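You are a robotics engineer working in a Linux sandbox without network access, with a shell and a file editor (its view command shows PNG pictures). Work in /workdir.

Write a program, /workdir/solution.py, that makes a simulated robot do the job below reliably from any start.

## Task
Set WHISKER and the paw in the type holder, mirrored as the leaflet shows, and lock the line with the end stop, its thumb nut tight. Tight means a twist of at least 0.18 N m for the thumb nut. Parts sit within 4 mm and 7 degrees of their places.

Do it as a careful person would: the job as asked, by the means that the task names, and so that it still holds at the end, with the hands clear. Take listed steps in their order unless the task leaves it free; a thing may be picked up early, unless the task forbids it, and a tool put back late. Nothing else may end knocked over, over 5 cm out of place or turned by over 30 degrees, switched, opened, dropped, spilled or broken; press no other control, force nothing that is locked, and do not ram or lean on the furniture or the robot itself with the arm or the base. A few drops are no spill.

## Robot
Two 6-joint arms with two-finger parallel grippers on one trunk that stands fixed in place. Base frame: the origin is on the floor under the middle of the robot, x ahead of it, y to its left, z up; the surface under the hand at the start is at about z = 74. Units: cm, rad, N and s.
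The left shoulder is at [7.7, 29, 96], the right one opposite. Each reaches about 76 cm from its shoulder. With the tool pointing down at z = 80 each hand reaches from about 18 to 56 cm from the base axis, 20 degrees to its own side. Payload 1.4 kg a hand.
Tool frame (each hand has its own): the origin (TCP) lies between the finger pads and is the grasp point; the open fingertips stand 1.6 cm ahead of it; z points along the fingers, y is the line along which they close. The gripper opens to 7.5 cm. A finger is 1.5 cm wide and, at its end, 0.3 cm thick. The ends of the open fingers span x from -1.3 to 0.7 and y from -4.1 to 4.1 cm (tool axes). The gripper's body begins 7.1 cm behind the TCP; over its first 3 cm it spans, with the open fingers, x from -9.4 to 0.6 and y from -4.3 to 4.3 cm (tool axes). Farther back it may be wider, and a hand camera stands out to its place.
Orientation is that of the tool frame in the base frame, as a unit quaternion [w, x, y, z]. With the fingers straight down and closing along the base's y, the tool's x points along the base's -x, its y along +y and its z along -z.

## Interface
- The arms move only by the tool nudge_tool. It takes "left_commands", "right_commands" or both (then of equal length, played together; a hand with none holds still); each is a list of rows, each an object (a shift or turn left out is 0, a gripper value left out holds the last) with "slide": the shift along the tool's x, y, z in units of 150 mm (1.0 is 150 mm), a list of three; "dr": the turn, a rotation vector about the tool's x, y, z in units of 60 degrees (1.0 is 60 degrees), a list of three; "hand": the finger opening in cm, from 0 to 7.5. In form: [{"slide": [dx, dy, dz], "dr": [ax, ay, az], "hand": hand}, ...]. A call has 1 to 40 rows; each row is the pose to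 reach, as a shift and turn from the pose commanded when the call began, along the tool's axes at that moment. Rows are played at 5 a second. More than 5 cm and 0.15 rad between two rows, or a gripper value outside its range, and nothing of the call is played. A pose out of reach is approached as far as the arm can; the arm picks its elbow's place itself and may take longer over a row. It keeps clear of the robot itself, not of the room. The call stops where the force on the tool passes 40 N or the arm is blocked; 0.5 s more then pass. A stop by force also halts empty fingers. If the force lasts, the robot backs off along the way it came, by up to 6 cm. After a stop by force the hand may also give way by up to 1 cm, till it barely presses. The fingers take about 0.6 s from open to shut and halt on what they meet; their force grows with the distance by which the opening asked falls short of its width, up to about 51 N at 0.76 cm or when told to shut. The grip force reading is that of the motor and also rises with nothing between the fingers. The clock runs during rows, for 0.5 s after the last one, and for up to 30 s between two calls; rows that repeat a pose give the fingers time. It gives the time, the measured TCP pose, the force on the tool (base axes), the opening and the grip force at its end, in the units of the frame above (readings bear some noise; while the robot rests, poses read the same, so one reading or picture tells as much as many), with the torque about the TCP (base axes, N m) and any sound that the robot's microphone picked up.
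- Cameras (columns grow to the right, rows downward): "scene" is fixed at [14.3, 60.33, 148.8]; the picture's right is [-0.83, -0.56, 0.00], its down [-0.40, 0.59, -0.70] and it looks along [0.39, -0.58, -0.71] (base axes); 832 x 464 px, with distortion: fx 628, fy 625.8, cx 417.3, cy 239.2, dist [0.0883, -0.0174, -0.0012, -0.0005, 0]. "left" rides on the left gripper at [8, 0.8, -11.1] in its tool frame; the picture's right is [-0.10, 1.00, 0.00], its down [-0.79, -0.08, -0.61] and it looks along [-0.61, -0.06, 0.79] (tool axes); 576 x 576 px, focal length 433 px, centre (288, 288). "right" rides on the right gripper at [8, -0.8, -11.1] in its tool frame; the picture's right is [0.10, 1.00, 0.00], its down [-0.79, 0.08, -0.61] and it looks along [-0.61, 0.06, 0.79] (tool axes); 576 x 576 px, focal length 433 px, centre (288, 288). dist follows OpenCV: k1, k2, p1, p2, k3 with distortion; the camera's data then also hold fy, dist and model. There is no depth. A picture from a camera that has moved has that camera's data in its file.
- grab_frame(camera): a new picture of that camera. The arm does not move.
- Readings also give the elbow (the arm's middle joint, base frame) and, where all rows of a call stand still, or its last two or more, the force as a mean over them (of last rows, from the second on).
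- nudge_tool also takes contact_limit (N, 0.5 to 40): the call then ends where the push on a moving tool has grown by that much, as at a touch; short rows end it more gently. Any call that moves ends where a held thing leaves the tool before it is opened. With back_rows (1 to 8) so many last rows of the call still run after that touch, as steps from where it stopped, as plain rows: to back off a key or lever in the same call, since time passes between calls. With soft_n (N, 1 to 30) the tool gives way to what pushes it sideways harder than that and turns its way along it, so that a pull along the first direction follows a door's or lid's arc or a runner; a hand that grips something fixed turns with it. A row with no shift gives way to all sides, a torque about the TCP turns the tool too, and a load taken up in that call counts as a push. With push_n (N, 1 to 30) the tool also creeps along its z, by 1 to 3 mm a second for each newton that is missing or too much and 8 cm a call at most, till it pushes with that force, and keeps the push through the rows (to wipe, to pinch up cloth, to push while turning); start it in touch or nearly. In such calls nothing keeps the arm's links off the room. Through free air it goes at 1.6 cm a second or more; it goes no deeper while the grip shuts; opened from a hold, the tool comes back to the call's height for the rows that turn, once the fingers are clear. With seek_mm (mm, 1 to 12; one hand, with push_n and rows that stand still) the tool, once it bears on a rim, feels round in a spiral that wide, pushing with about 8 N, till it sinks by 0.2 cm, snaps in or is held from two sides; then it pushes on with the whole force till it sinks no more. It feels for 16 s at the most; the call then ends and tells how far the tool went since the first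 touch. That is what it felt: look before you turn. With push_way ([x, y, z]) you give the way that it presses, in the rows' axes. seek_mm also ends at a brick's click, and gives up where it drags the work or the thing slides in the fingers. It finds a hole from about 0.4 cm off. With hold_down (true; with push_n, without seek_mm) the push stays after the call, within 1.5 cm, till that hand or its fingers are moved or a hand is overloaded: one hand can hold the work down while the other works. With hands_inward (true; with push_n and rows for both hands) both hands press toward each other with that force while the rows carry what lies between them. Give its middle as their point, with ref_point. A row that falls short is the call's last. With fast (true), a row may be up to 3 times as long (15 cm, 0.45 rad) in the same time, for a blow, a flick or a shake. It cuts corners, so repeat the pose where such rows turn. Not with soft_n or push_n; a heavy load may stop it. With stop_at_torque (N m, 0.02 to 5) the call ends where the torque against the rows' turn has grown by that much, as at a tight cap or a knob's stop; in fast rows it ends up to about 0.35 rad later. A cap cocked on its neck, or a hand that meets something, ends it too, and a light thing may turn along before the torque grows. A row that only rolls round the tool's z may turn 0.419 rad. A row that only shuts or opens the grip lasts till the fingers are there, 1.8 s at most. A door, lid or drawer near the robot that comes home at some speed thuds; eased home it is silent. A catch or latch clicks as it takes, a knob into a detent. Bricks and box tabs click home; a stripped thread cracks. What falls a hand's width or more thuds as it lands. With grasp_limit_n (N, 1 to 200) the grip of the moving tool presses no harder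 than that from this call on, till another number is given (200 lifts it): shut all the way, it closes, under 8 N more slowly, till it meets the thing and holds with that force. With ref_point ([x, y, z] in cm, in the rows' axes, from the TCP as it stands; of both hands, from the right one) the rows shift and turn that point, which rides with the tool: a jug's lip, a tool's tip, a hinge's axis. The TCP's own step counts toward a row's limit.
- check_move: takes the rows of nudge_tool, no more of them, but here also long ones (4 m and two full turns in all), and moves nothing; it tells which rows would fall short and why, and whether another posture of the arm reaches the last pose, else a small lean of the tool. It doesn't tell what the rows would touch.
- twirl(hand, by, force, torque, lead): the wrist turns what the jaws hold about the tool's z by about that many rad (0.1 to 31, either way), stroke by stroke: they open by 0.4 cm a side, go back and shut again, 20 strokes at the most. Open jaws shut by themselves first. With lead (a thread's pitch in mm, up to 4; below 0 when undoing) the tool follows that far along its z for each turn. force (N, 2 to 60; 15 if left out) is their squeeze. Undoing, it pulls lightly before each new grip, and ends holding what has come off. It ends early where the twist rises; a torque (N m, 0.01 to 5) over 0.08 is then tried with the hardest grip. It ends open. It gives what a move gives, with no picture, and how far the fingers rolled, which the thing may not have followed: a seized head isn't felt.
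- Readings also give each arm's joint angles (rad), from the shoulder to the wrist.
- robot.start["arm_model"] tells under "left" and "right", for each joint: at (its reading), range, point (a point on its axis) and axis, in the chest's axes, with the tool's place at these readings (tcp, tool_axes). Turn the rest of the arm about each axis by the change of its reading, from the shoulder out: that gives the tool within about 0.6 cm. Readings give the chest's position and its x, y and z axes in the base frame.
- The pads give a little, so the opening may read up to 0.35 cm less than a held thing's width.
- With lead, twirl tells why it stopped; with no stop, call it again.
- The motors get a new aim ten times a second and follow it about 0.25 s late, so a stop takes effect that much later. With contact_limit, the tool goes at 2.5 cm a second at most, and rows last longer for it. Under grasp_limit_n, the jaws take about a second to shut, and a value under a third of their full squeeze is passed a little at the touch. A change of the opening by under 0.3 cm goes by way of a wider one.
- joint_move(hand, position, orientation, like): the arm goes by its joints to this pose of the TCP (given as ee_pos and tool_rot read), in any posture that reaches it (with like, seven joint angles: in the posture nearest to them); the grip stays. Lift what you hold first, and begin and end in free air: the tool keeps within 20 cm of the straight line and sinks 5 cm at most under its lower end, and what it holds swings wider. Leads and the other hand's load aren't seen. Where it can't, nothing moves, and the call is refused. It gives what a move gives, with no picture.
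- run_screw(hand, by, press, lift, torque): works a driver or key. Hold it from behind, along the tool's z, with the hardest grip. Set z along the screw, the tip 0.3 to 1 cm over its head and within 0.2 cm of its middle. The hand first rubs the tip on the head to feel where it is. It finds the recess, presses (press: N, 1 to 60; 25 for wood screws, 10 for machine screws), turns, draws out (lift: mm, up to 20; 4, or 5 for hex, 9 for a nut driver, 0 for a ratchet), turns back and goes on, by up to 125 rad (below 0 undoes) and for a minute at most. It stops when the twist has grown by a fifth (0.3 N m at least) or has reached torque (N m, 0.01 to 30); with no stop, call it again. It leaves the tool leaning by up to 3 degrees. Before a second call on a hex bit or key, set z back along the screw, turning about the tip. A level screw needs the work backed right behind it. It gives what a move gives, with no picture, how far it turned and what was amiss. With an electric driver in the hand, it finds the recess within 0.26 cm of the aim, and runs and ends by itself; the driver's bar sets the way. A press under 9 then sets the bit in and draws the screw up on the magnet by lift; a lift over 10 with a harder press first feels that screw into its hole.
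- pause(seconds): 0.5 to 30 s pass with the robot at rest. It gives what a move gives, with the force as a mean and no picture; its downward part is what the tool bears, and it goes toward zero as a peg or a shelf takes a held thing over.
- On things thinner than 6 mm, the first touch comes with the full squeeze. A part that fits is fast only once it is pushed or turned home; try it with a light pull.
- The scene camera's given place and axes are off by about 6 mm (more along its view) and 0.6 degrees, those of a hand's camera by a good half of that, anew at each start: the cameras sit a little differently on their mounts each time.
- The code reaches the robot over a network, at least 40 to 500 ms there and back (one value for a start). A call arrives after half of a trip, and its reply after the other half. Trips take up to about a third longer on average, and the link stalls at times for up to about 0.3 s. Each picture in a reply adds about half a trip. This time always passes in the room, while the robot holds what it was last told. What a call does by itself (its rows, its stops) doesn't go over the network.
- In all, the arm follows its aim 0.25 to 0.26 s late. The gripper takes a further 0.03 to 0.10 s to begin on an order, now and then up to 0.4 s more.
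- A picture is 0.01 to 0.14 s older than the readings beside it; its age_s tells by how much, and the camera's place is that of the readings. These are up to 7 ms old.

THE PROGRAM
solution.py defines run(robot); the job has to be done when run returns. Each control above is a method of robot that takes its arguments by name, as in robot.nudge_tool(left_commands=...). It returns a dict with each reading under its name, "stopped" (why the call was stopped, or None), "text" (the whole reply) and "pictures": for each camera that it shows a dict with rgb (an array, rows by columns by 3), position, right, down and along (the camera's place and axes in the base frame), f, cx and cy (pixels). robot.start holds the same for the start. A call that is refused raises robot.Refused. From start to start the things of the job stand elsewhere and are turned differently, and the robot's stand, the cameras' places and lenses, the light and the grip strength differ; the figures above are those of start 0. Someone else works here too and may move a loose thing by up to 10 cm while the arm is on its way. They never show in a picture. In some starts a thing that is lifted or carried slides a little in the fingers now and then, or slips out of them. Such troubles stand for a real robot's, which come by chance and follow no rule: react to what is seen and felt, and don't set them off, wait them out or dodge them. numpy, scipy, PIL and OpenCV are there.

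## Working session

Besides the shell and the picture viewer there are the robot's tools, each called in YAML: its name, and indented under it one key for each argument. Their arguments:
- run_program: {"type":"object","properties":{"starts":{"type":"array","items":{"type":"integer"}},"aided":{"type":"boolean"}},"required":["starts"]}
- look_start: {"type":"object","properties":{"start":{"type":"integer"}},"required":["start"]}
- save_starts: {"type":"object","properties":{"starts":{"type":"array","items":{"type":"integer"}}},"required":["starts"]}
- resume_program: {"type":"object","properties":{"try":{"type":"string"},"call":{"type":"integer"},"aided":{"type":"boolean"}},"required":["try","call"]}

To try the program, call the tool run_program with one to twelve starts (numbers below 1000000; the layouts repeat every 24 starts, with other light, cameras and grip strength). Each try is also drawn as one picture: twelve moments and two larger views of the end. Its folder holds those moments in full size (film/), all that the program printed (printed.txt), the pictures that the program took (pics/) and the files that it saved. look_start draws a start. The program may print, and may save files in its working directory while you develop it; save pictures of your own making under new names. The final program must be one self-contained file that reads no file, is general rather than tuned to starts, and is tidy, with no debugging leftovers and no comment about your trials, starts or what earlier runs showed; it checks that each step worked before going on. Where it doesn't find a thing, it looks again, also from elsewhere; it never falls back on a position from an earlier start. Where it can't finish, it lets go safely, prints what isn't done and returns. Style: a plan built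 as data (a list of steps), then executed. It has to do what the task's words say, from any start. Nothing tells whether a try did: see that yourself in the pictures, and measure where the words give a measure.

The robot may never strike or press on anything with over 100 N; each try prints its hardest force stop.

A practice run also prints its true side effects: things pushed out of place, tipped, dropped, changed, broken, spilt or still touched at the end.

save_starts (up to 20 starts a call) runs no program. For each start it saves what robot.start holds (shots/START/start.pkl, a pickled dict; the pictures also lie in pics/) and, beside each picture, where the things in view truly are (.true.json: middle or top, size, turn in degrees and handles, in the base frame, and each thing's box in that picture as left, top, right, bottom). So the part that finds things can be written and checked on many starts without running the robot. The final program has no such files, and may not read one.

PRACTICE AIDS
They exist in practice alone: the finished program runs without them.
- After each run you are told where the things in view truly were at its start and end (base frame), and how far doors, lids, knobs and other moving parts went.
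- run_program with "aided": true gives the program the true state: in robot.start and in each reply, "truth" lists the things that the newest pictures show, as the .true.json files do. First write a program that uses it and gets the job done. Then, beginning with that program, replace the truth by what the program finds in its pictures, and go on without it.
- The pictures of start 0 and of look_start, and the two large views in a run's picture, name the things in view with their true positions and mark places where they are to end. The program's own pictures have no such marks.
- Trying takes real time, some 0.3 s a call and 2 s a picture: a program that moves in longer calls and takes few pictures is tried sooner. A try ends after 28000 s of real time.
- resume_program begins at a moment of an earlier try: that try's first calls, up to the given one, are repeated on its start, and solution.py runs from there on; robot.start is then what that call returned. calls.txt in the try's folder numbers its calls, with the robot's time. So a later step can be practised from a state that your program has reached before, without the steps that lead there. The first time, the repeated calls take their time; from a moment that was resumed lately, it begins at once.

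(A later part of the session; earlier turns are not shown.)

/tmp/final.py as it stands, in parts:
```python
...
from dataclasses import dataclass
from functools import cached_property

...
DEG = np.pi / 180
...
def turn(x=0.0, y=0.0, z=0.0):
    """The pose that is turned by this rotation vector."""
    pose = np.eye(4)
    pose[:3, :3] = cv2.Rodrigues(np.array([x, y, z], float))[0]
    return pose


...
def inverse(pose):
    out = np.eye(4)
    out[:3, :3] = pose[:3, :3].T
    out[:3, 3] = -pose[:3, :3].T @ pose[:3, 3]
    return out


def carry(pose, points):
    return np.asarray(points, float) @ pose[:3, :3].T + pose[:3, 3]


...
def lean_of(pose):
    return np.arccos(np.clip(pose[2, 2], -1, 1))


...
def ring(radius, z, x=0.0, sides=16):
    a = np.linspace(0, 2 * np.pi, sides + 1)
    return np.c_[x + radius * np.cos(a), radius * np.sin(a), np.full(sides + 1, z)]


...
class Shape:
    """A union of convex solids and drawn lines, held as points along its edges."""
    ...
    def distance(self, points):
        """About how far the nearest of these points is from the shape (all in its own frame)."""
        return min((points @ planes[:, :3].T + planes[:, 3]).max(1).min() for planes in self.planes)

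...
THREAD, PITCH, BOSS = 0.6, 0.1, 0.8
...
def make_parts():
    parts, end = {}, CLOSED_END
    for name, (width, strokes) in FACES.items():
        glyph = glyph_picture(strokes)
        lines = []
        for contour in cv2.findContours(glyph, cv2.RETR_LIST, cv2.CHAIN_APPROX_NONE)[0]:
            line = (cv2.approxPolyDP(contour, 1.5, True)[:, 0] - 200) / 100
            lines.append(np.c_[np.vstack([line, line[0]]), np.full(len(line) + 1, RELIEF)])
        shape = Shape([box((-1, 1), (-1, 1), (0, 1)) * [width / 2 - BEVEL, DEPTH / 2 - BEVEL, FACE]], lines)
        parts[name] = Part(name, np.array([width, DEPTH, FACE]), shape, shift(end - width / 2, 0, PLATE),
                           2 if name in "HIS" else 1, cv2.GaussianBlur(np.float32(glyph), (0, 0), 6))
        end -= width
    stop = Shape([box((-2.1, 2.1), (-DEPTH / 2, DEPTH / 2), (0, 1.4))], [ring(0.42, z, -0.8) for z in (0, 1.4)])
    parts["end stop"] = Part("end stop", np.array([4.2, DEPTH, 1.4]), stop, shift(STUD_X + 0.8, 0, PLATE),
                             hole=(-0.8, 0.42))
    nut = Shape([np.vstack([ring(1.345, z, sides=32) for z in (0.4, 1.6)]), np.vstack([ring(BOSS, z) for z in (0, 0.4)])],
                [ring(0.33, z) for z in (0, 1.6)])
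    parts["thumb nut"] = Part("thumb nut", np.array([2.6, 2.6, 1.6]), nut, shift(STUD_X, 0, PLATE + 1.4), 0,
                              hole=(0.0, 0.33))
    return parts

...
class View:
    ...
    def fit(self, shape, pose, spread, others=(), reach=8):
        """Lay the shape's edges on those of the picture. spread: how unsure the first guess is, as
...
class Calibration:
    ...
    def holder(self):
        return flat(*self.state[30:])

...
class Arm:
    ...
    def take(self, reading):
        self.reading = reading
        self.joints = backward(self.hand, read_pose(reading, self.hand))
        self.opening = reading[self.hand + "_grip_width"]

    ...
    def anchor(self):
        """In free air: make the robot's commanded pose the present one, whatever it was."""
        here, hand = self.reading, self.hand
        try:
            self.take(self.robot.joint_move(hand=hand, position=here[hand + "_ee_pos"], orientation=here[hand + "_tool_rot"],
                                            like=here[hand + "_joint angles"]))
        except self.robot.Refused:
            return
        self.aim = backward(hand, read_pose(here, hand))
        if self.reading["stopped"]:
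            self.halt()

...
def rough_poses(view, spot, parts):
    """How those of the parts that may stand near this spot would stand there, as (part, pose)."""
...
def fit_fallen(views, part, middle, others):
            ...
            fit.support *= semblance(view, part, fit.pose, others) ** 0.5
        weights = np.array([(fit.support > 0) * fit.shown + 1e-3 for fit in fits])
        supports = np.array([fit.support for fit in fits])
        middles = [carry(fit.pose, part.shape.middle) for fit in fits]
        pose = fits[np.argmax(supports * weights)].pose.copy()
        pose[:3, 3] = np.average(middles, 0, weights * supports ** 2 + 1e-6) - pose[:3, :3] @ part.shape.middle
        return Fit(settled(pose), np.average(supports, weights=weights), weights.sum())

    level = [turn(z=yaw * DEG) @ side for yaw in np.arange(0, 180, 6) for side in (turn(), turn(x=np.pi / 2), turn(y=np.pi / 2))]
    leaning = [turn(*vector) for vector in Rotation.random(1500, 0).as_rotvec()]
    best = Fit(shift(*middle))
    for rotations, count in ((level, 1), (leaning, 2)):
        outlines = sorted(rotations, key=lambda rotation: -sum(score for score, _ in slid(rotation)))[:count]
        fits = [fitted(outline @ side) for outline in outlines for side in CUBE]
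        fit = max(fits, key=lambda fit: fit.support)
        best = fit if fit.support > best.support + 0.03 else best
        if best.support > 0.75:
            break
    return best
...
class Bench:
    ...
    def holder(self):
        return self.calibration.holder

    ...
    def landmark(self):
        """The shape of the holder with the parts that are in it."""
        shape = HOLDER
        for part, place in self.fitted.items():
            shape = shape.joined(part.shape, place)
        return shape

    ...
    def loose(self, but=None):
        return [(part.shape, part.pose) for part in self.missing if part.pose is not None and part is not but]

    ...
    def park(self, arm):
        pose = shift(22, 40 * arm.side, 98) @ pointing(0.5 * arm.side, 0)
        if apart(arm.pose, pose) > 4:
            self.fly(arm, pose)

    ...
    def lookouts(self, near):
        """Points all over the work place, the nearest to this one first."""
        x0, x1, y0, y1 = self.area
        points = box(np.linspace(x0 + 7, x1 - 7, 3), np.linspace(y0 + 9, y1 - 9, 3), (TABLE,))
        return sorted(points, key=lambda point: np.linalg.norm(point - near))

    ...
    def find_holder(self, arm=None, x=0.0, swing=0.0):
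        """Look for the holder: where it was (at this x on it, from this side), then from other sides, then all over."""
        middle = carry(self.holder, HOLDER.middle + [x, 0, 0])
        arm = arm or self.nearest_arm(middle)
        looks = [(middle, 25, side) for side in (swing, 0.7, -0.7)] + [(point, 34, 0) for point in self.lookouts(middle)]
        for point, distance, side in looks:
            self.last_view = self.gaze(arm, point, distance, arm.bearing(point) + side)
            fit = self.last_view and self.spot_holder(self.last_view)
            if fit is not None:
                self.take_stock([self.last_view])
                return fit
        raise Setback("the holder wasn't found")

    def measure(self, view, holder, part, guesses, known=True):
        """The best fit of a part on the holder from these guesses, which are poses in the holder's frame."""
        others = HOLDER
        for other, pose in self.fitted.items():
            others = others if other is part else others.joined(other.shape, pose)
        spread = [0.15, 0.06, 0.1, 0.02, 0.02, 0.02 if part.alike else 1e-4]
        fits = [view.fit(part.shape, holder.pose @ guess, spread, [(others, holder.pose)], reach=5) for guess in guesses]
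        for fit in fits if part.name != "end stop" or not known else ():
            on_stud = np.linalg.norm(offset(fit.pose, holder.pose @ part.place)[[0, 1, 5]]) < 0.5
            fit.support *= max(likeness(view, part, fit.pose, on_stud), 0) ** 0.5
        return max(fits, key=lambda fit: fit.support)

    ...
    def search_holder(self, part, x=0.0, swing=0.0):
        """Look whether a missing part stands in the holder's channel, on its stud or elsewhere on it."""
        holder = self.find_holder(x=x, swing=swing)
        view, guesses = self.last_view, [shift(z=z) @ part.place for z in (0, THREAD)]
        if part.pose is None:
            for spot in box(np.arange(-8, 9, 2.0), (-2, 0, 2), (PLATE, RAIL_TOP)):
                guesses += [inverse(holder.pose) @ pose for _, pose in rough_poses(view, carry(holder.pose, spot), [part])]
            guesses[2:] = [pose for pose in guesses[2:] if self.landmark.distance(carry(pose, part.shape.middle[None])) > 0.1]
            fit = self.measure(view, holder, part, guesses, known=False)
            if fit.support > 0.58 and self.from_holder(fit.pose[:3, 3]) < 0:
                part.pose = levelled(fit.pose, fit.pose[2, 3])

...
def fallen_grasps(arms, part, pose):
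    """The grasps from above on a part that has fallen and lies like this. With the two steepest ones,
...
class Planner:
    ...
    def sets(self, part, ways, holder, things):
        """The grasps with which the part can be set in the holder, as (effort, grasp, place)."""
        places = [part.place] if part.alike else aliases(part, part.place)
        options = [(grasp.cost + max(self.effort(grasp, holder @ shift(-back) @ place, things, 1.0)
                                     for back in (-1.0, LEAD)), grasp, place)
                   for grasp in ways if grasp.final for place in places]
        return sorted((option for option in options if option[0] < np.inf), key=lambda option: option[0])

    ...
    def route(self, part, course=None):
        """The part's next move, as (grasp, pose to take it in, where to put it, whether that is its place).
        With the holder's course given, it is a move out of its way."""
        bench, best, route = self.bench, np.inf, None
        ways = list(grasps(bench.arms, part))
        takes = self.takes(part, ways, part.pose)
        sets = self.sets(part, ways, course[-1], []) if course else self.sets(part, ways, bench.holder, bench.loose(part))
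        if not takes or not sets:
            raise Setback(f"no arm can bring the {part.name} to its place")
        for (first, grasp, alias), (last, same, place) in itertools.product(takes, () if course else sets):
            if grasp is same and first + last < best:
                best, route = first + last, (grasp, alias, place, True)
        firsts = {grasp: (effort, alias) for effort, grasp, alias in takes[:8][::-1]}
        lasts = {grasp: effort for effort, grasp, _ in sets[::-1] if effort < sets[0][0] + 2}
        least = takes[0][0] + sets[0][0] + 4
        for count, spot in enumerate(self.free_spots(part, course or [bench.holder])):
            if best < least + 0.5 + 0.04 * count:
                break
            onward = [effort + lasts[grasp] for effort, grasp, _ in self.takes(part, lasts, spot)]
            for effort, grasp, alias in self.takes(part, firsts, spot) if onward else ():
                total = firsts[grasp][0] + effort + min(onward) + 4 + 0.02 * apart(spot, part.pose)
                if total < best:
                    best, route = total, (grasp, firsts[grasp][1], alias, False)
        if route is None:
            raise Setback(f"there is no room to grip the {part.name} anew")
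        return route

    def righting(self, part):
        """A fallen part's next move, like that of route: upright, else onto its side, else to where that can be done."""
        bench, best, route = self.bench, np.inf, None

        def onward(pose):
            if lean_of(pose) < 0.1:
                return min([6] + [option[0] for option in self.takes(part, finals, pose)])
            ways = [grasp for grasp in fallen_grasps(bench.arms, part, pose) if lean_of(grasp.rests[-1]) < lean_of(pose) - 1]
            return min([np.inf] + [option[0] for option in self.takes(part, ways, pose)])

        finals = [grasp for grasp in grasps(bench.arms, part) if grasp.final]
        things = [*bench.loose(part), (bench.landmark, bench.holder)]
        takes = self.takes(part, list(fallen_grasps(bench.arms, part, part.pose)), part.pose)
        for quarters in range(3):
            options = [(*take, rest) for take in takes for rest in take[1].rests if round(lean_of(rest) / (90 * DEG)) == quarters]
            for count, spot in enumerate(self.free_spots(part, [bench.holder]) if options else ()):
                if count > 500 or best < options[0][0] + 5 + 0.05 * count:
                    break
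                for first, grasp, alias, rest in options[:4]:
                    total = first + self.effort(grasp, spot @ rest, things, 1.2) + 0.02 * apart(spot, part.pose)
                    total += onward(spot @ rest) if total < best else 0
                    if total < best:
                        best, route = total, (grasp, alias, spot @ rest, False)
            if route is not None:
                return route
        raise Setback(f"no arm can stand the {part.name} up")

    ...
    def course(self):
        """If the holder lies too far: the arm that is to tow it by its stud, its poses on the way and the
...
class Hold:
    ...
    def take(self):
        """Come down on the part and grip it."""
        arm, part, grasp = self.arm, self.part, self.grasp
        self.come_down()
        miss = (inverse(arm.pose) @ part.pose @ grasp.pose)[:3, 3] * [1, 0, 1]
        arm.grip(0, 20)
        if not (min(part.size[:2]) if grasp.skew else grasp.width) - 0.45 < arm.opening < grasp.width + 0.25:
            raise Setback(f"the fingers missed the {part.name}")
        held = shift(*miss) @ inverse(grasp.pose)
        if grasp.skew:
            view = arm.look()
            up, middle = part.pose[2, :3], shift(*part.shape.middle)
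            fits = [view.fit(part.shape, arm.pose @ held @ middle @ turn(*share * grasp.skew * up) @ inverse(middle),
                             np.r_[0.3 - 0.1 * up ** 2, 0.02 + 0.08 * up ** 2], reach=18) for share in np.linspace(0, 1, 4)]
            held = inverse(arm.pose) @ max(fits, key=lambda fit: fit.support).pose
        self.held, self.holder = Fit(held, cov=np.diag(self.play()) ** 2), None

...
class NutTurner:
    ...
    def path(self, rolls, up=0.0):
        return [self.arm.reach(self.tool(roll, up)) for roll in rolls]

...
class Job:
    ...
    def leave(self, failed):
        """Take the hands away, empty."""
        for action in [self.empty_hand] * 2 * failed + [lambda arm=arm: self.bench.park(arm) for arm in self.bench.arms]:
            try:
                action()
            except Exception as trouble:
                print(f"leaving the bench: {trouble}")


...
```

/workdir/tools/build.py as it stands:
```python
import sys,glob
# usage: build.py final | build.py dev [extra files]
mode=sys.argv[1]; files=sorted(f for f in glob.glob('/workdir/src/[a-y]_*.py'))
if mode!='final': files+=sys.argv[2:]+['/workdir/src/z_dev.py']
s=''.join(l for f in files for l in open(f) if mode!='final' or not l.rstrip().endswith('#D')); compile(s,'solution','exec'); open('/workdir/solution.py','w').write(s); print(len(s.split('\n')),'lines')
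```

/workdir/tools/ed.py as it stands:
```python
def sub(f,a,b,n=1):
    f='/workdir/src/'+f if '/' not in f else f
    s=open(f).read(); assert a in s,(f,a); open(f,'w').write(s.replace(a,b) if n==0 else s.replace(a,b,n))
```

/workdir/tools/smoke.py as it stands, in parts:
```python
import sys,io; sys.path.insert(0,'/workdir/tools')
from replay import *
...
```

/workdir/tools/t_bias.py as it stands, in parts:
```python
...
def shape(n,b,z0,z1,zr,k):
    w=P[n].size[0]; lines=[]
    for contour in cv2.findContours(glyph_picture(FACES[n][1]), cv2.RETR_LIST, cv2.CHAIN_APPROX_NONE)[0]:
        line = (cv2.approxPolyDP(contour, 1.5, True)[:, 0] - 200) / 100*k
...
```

```bash
cd /workdir; cp -r src /tmp/src_045; cat tools/ed.py; cat > /tmp/e1.py <<'EOF'
import sys; sys.path.insert(0,'/workdir/tools')
from ed import sub
sub('b_things','''    nut = Shape([np.vstack([ring(1.345, z, sides=32) for z in (0.4, 1.6)]), np.vstack([ring(BOSS, z) for z in (0, 0.4)])],
                [ring(0.33, z) for z in (0, 1.6)])
''','''    nut = Shape([np.vstack([ring(1.345, z, sides=32) for z in (0.4, 1.6)]),
                 np.vstack([ring(BOSS, z) for z in (0, 0.4)])], [ring(0.33, z) for z in (0, 1.6)])
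''')
sub('d_arm','''            self.take(self.robot.joint_move(hand=hand, position=here[hand + "_ee_pos"], orientation=here[hand + "_tool_rot"],
                                            like=here[hand + "_joint angles"]))
''','''            self.take(self.robot.joint_move(hand=hand, position=here[hand + "_ee_pos"],
                                            orientation=here[hand + "_tool_rot"], like=here[hand + "_joint angles"]))
''')
sub('e_find','''    level = [turn(z=yaw * DEG) @ side for yaw in np.arange(0, 180, 6) for side in (turn(), turn(x=np.pi / 2), turn(y=np.pi / 2))]
''','''    level = [turn(z=yaw * DEG) @ side for yaw in np.arange(0, 180, 6)
             for side in (turn(), turn(x=np.pi / 2), turn(y=np.pi / 2))]
''')
sub('f_bench','''        looks = [(middle, 25, side) for side in (swing, 0.7, -0.7)] + [(point, 34, 0) for point in self.lookouts(middle)]
''','''        looks = [(middle, 25, side) for side in (swing, 0.7, -0.7)]
        looks += [(point, 34, 0) for point in self.lookouts(middle)]
''')
sub('f_bench','''        fits = [view.fit(part.shape, holder.pose @ guess, spread, [(others, holder.pose)], reach=5) for guess in guesses]
''','''        fits = [view.fit(part.shape, holder.pose @ guess, spread, [(others, holder.pose)], reach=5)
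                for guess in guesses]
''')
sub('f_bench','''                guesses += [inverse(holder.pose) @ pose for _, pose in rough_poses(view, carry(holder.pose, spot), [part])]
            guesses[2:] = [pose for pose in guesses[2:] if self.landmark.distance(carry(pose, part.shape.middle[None])) > 0.1]
''','''                for _, pose in rough_poses(view, carry(holder.pose, spot), [part]):
                    guess = inverse(holder.pose) @ pose
                    if self.landmark.distance(carry(guess, part.shape.middle[None])) > 0.1:
                        guesses.append(guess)
''')
sub('g_plan','''        sets = self.sets(part, ways, course[-1], []) if course else self.sets(part, ways, bench.holder, bench.loose(part))
''','''        sets = self.sets(part, ways, course[-1] if course else bench.holder, [] if course else bench.loose(part))
''')
sub('g_plan','''"""A fallen part's next move, like that of route: upright, else onto its side, else to where that can be done."""''',
'''"""A fallen part's next move, as route gives it: upright, else onto its side, else to where that can be done."""''')
sub('g_plan','''            ways = [grasp for grasp in fallen_grasps(bench.arms, part, pose) if lean_of(grasp.rests[-1]) < lean_of(pose) - 1]
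''','''            ways = [grasp for grasp in fallen_grasps(bench.arms, part, pose)
                    if lean_of(grasp.rests[-1]) < lean_of(pose) - 1]
''')
sub('g_plan','''            options = [(*take, rest) for take in takes for rest in take[1].rests if round(lean_of(rest) / (90 * DEG)) == quarters]
''','''            options = [(*take, rest) for take in takes for rest in take[1].rests
                       if round(lean_of(rest) / (90 * DEG)) == quarters]
''')
sub('h_hold','''            fits = [view.fit(part.shape, arm.pose @ held @ middle @ turn(*share * grasp.skew * up) @ inverse(middle),
                             np.r_[0.3 - 0.1 * up ** 2, 0.02 + 0.08 * up ** 2], reach=18) for share in np.linspace(0, 1, 4)]
''','''            spread = np.r_[0.3 - 0.1 * up ** 2, 0.02 + 0.08 * up ** 2]
            fits = [view.fit(part.shape, arm.pose @ held @ middle @ turn(*share * grasp.skew * up) @ inverse(middle),
                             spread, reach=18) for share in np.linspace(0, 1, 4)]
''')
sub('k_job','''        for action in [self.empty_hand] * 2 * failed + [lambda arm=arm: self.bench.park(arm) for arm in self.bench.arms]:
''','''        parking = [partial(self.bench.park, arm) for arm in self.bench.arms]
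        for action in [self.empty_hand] * 2 * failed + parking:
''')
sub('a_base','from functools import cached_property','from functools import cached_property, partial')
for f in ('a_base','c_view'):
    p=f'/workdir/src/{f}.py'; s=open(p).read().rstrip('\n')+'\n'; open(p,'w').write(s)
import glob
for p in sorted(glob.glob('/workdir/src/[b-y]_*.py')):
    s=open(p).read(); s='\n\n'+s.strip('\n')+'\n'; open(p,'w').write(s)
EOF
python3 /tmp/e1.py; python3 tools/build.py final; cp solution.py /tmp/final.py; python3 tools/build.py dev; awk 'length>120{print NR": "length": "$0}' /tmp/final.py; python3 tools/lint.py /tmp/final.py; cat tools/smoke.py; python3 tools/smoke.py 045_start83 90 | tail -5
```

```text
def sub(f,a,b,n=1):
    f='/workdir/src/'+f if '/' not in f else f
    s=open(f).read(); assert a in s,(f,a); open(f,'w').write(s.replace(a,b) if n==0 else s.replace(a,b,n))
2224 lines
2343 lines
286: 122:     nut = Shape([np.vstack([ring(1.345, z, sides=32) for z in (0.4, 1.6)]), np.vstack([ring(BOSS, z) for z in (0, 0.4)])],
753: 125:             self.take(self.robot.joint_move(hand=hand, position=here[hand + "_ee_pos"], orientation=here[hand + "_tool_rot"],
1061: 129:     level = [turn(z=yaw * DEG) @ side for yaw in np.arange(0, 180, 6) for side in (turn(), turn(x=np.pi / 2), turn(y=np.pi / 2))]
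1241: 121:         looks = [(middle, 25, side) for side in (swing, 0.7, -0.7)] + [(point, 34, 0) for point in self.lookouts(middle)]
1256: 121:         fits = [view.fit(part.shape, holder.pose @ guess, spread, [(others, holder.pose)], reach=5) for guess in guesses]
1357: 123:                 guesses += [inverse(holder.pose) @ pose for _, pose in rough_poses(view, carry(holder.pose, spot), [part])]
1358: 126:             guesses[2:] = [pose for pose in guesses[2:] if self.landmark.distance(carry(pose, part.shape.middle[None])) > 0.1]
1557: 122:         sets = self.sets(part, ways, course[-1], []) if course else self.sets(part, ways, bench.holder, bench.loose(part))
1579: 121:         """A fallen part's next move, like that of route: upright, else onto its side, else to where that can be done."""
1585: 125:             ways = [grasp for grasp in fallen_grasps(bench.arms, part, pose) if lean_of(grasp.rests[-1]) < lean_of(pose) - 1]
1592: 130:             options = [(*take, rest) for take in takes for rest in take[1].rests if round(lean_of(rest) / (90 * DEG)) == quarters]
1744: 124:                              np.r_[0.3 - 0.1 * up ** 2, 0.02 + 0.08 * up ** 2], reach=18) for share in np.linspace(0, 1, 4)]
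2201: 121:         for action in [self.empty_hand] * 2 * failed + [lambda arm=arm: self.bench.park(arm) for arm in self.bench.arms]:
unused top ['run']
attr only stored []
prints ['print(f"{what}: {trouble}")', 'print(f"leaving the bench: {trouble}")', 'print("not done:", what)', 'print("done: the line is set and locked")']
blank runs [170, 492]
sections [(19, 3), (170, 4), (289, 2), (492, 4), (799, 3), (1070, 3), (1391, 3), (1657, 3), (1916, 3), (1957, 3), (2050, 3)]
import sys,io; sys.path.insert(0,'/workdir/tools')
from replay import *
import builtins
g=load_all(['/workdir/src/z_dev.py']); R=Replay(sys.argv[1]); R.log=R.log[:int(sys.argv[2])]
g['print']=builtins.print; rec=g['_rec']=g['_Rec'](R); np.set_printoptions(precision=2,suppress=True,linewidth=200)
job=g['Job'](rec)
try: list(g['itertools'].dropwhile(job.attempt,g['PLAN']))
except Diverged as e: print('DIVERGED',e)
  near H 0.95 1.00 [-0.08 -0.09  0.1 ] -0.2 z 74.49
  down [0.22 0.16 0.38] q2 1.14
  down [-0.    0.09  0.18] q2 1.16
   hold 0.89 0.50 [-0.01 -0.08  0.03] 1.0
DIVERGED call 90 nudge_toolTraceback (most recent call last):
  File "/tmp/e1.py", line 3, in <module>
    sub('b_things','''    nut = Shape([np.vstack([ring(1.345, z, sides=32) for z in (0.4, 1.6)]), np.vstack([ring(BOSS, z) for z in (0, 0.4)])],
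    ~~~^^^^^^^^^^^^^^^^^^^^^^^^^^^^^^^^^^^^^^^^^^^^^^^^^^^^^^^^^^^^^^^^^^^^^^^^^^^^^^^^^^^^^^^^^^^^^^^^^^^^^^^^^^^^^^^^^^^^^^^^^^^^^^^^^^^^^^^^^
                    [ring(0.33, z) for z in (0, 1.6)])
                    ^^^^^^^^^^^^^^^^^^^^^^^^^^^^^^^^^^
    ''','''    nut = Shape([np.vstack([ring(1.345, z, sides=32) for z in (0.4, 1.6)]),
    ^^^^^^^^^^^^^^^^^^^^^^^^^^^^^^^^^^^^^^^^^^^^^^^^^^^^^^^^^^^^^^^^^^^^^^^^^^^^^^^^^^
                     np.vstack([ring(BOSS, z) for z in (0, 0.4)])], [ring(0.33, z) for z in (0, 1.6)])
                     ^^^^^^^^^^^^^^^^^^^^^^^^^^^^^^^^^^^^^^^^^^^^^^^^^^^^^^^^^^^^^^^^^^^^^^^^^^^^^^^^^
    ''')
    ^^^^
  File "/workdir/tools/ed.py", line 3, in sub
    s=open(f).read(); assert a in s,(f,a); open(f,'w').write(s.replace(a,b) if n==0 else s.replace(a,b,n))
      ~~~~^^^
FileNotFoundError: [Errno 2] No such file or directory: '/workdir/src/b_things'
```

```bash
cd /workdir; sed -i -E "s/^sub\('([a-z]_[a-z]+)'/sub('\1.py'/" /tmp/e1.py; python3 /tmp/e1.py; python3 tools/build.py final; cp solution.py /tmp/final.py; python3 tools/build.py dev; awk 'length>120{print NR": "length": "$0}' /tmp/final.py; python3 tools/lint.py /tmp/final.py; python3 tools/smoke.py 045_start83 90 | tail -3; cat tools/outs.py; python3 tools/outs.py 2>&1 | tail -50 | cut -c1-160
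```

```text
2232 lines
2351 lines
unused top ['run']
attr only stored []
prints ['print(f"{what}: {trouble}")', 'print(f"leaving the bench: {trouble}")', 'print("not done:", what)', 'print("done: the line is set and locked")']
blank runs []
sections [(19, 3), (170, 3), (288, 3), (492, 3), (798, 3), (1070, 3), (1395, 3), (1663, 3), (1923, 3), (1964, 3), (2057, 3)]
  down [-0.    0.09  0.18] q2 1.16
   hold 0.89 0.50 [-0.01 -0.08  0.03] 1.0
DIVERGED call 90 nudge_tool
import sys; sys.path.insert(0,'/workdir/tools')
from replay import *
np.set_printoptions(precision=1,suppress=True,linewidth=200)
tot=0
for d in sorted(glob.glob('/workdir/runs/0[2-9]*')):
    if not os.path.exists(d+'/log.pkl'): continue
    try: log=pickle.load(open(d+'/log.pkl','rb'))
    except Exception: continue
    if len(log[0])!=3 or len(log[-1])!=3 or len(log)<150: continue
    out=[]; grip=None; n=0
    for i,(nm,kw,r) in enumerate(log):
        if nm!='nudge_tool' or 't' not in r: continue
        h='left' if 'left_commands' in kw else 'right'; rows=kw[h+'_commands']
        if rows[-1].get('hand')==0 and kw.get('grasp_limit_n')==20: grip=(i,r['t'],r[h+'_grip_width'],np.array(r[h+'_ee_pos']),h); n+=1
        elif rows[-1].get('hand'): grip=None
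        elif grip and grip[4]==h and r[h+'_grip_width']<0.5:
            p=np.array(r[h+'_ee_pos'])
            out.append('[%d +%dc %.0fs w%.1f dz%.1f dxy%.0f%s]'%(i,i-grip[0],r['t']-grip[1],grip[2],p[2]-grip[3][2],np.hypot(*(p-grip[3])[:2]),' T' if 'thud' in r['text']+log[min(i+1,len(log)-1)][2].get('text','') else '')); grip=None
    print(os.path.basename(d),n,*out)
036_start50 12 [381 +4c 8s w1.8 dz7.4 dxy18]
036_start53 16
036_start54 14
036_start56 14
036_start57 3 [101 +4c 5s w1.8 dz6.1 dxy2]
036_start59 12
037_start48 8
037_start59 9
038_start48 10
038_start59 20
039_start50 21 [346 +4c 6s w1.8 dz4.5 dxy1]
039_start57 14
040_start60 10
040_start61 15
040_start62 15
040_start63 17
040_start64 4
040_start65 15
041_start64 14
041_start66 15
041_start67 18 [267 +4c 5s w1.8 dz5.5 dxy0]
041_start68 16
041_start69 15
041_start70 27 [60 +4c 6s w1.3 dz5.0 dxy0] [92 +4c 6s w1.3 dz5.0 dxy1] [616 +1c 1s w0.0 dz0.4 dxy0] [1065 +4c 6s w2.6 dz4.3 dxy1] [1090 +5c 8s w2.6 dz6.1 dxy11]
041_start71 12
041_start72 15 [217 +4c 5s w1.8 dz4.7 dxy0]
042_start67 0
043_start72 3 [42 +1c 3s w2.6 dz1.5 dxy0]
044_start73 17 [246 +4c 7s w1.7 dz6.5 dxy9] [280 +5c 8s w2.3 dz6.0 dxy13]
044_start74 18 [276 +4c 5s w1.2 dz5.1 dxy0] [556 +4c 5s w1.8 dz5.4 dxy0] [623 +5c 7s w2.6 dz7.4 dxy7 T]
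044_start75 14
044_start76 12
044_start77 16
044_start78 14
044_start79 19
044_start80 14
044_start81 14
044_start82 13
045_start83 12
045_start84 12 [204 +4c 5s w1.8 dz4.7 dxy1]
045_start85 20 [126 +4c 6s w1.8 dz5.5 dxy0] [290 +5c 9s w1.6 dz5.8 dxy18]
045_start86 15
045_start87 19 [190 +4c 5s w1.8 dz5.0 dxy0]
045_start88 19 [100 +5c 8s w1.8 dz5.2 dxy9] [152 +4c 5s w1.8 dz4.5 dxy0]
045_start89 18 [125 +4c 5s w1.8 dz5.0 dxy0]
045_start90 15
045_start91 11
045_start92 16
045_start93 14
045_start94 23 [269 +5c 7s w1.8 dz5.9 dxy0] [555 +4c 6s w1.8 dz4.8 dxy0]
```

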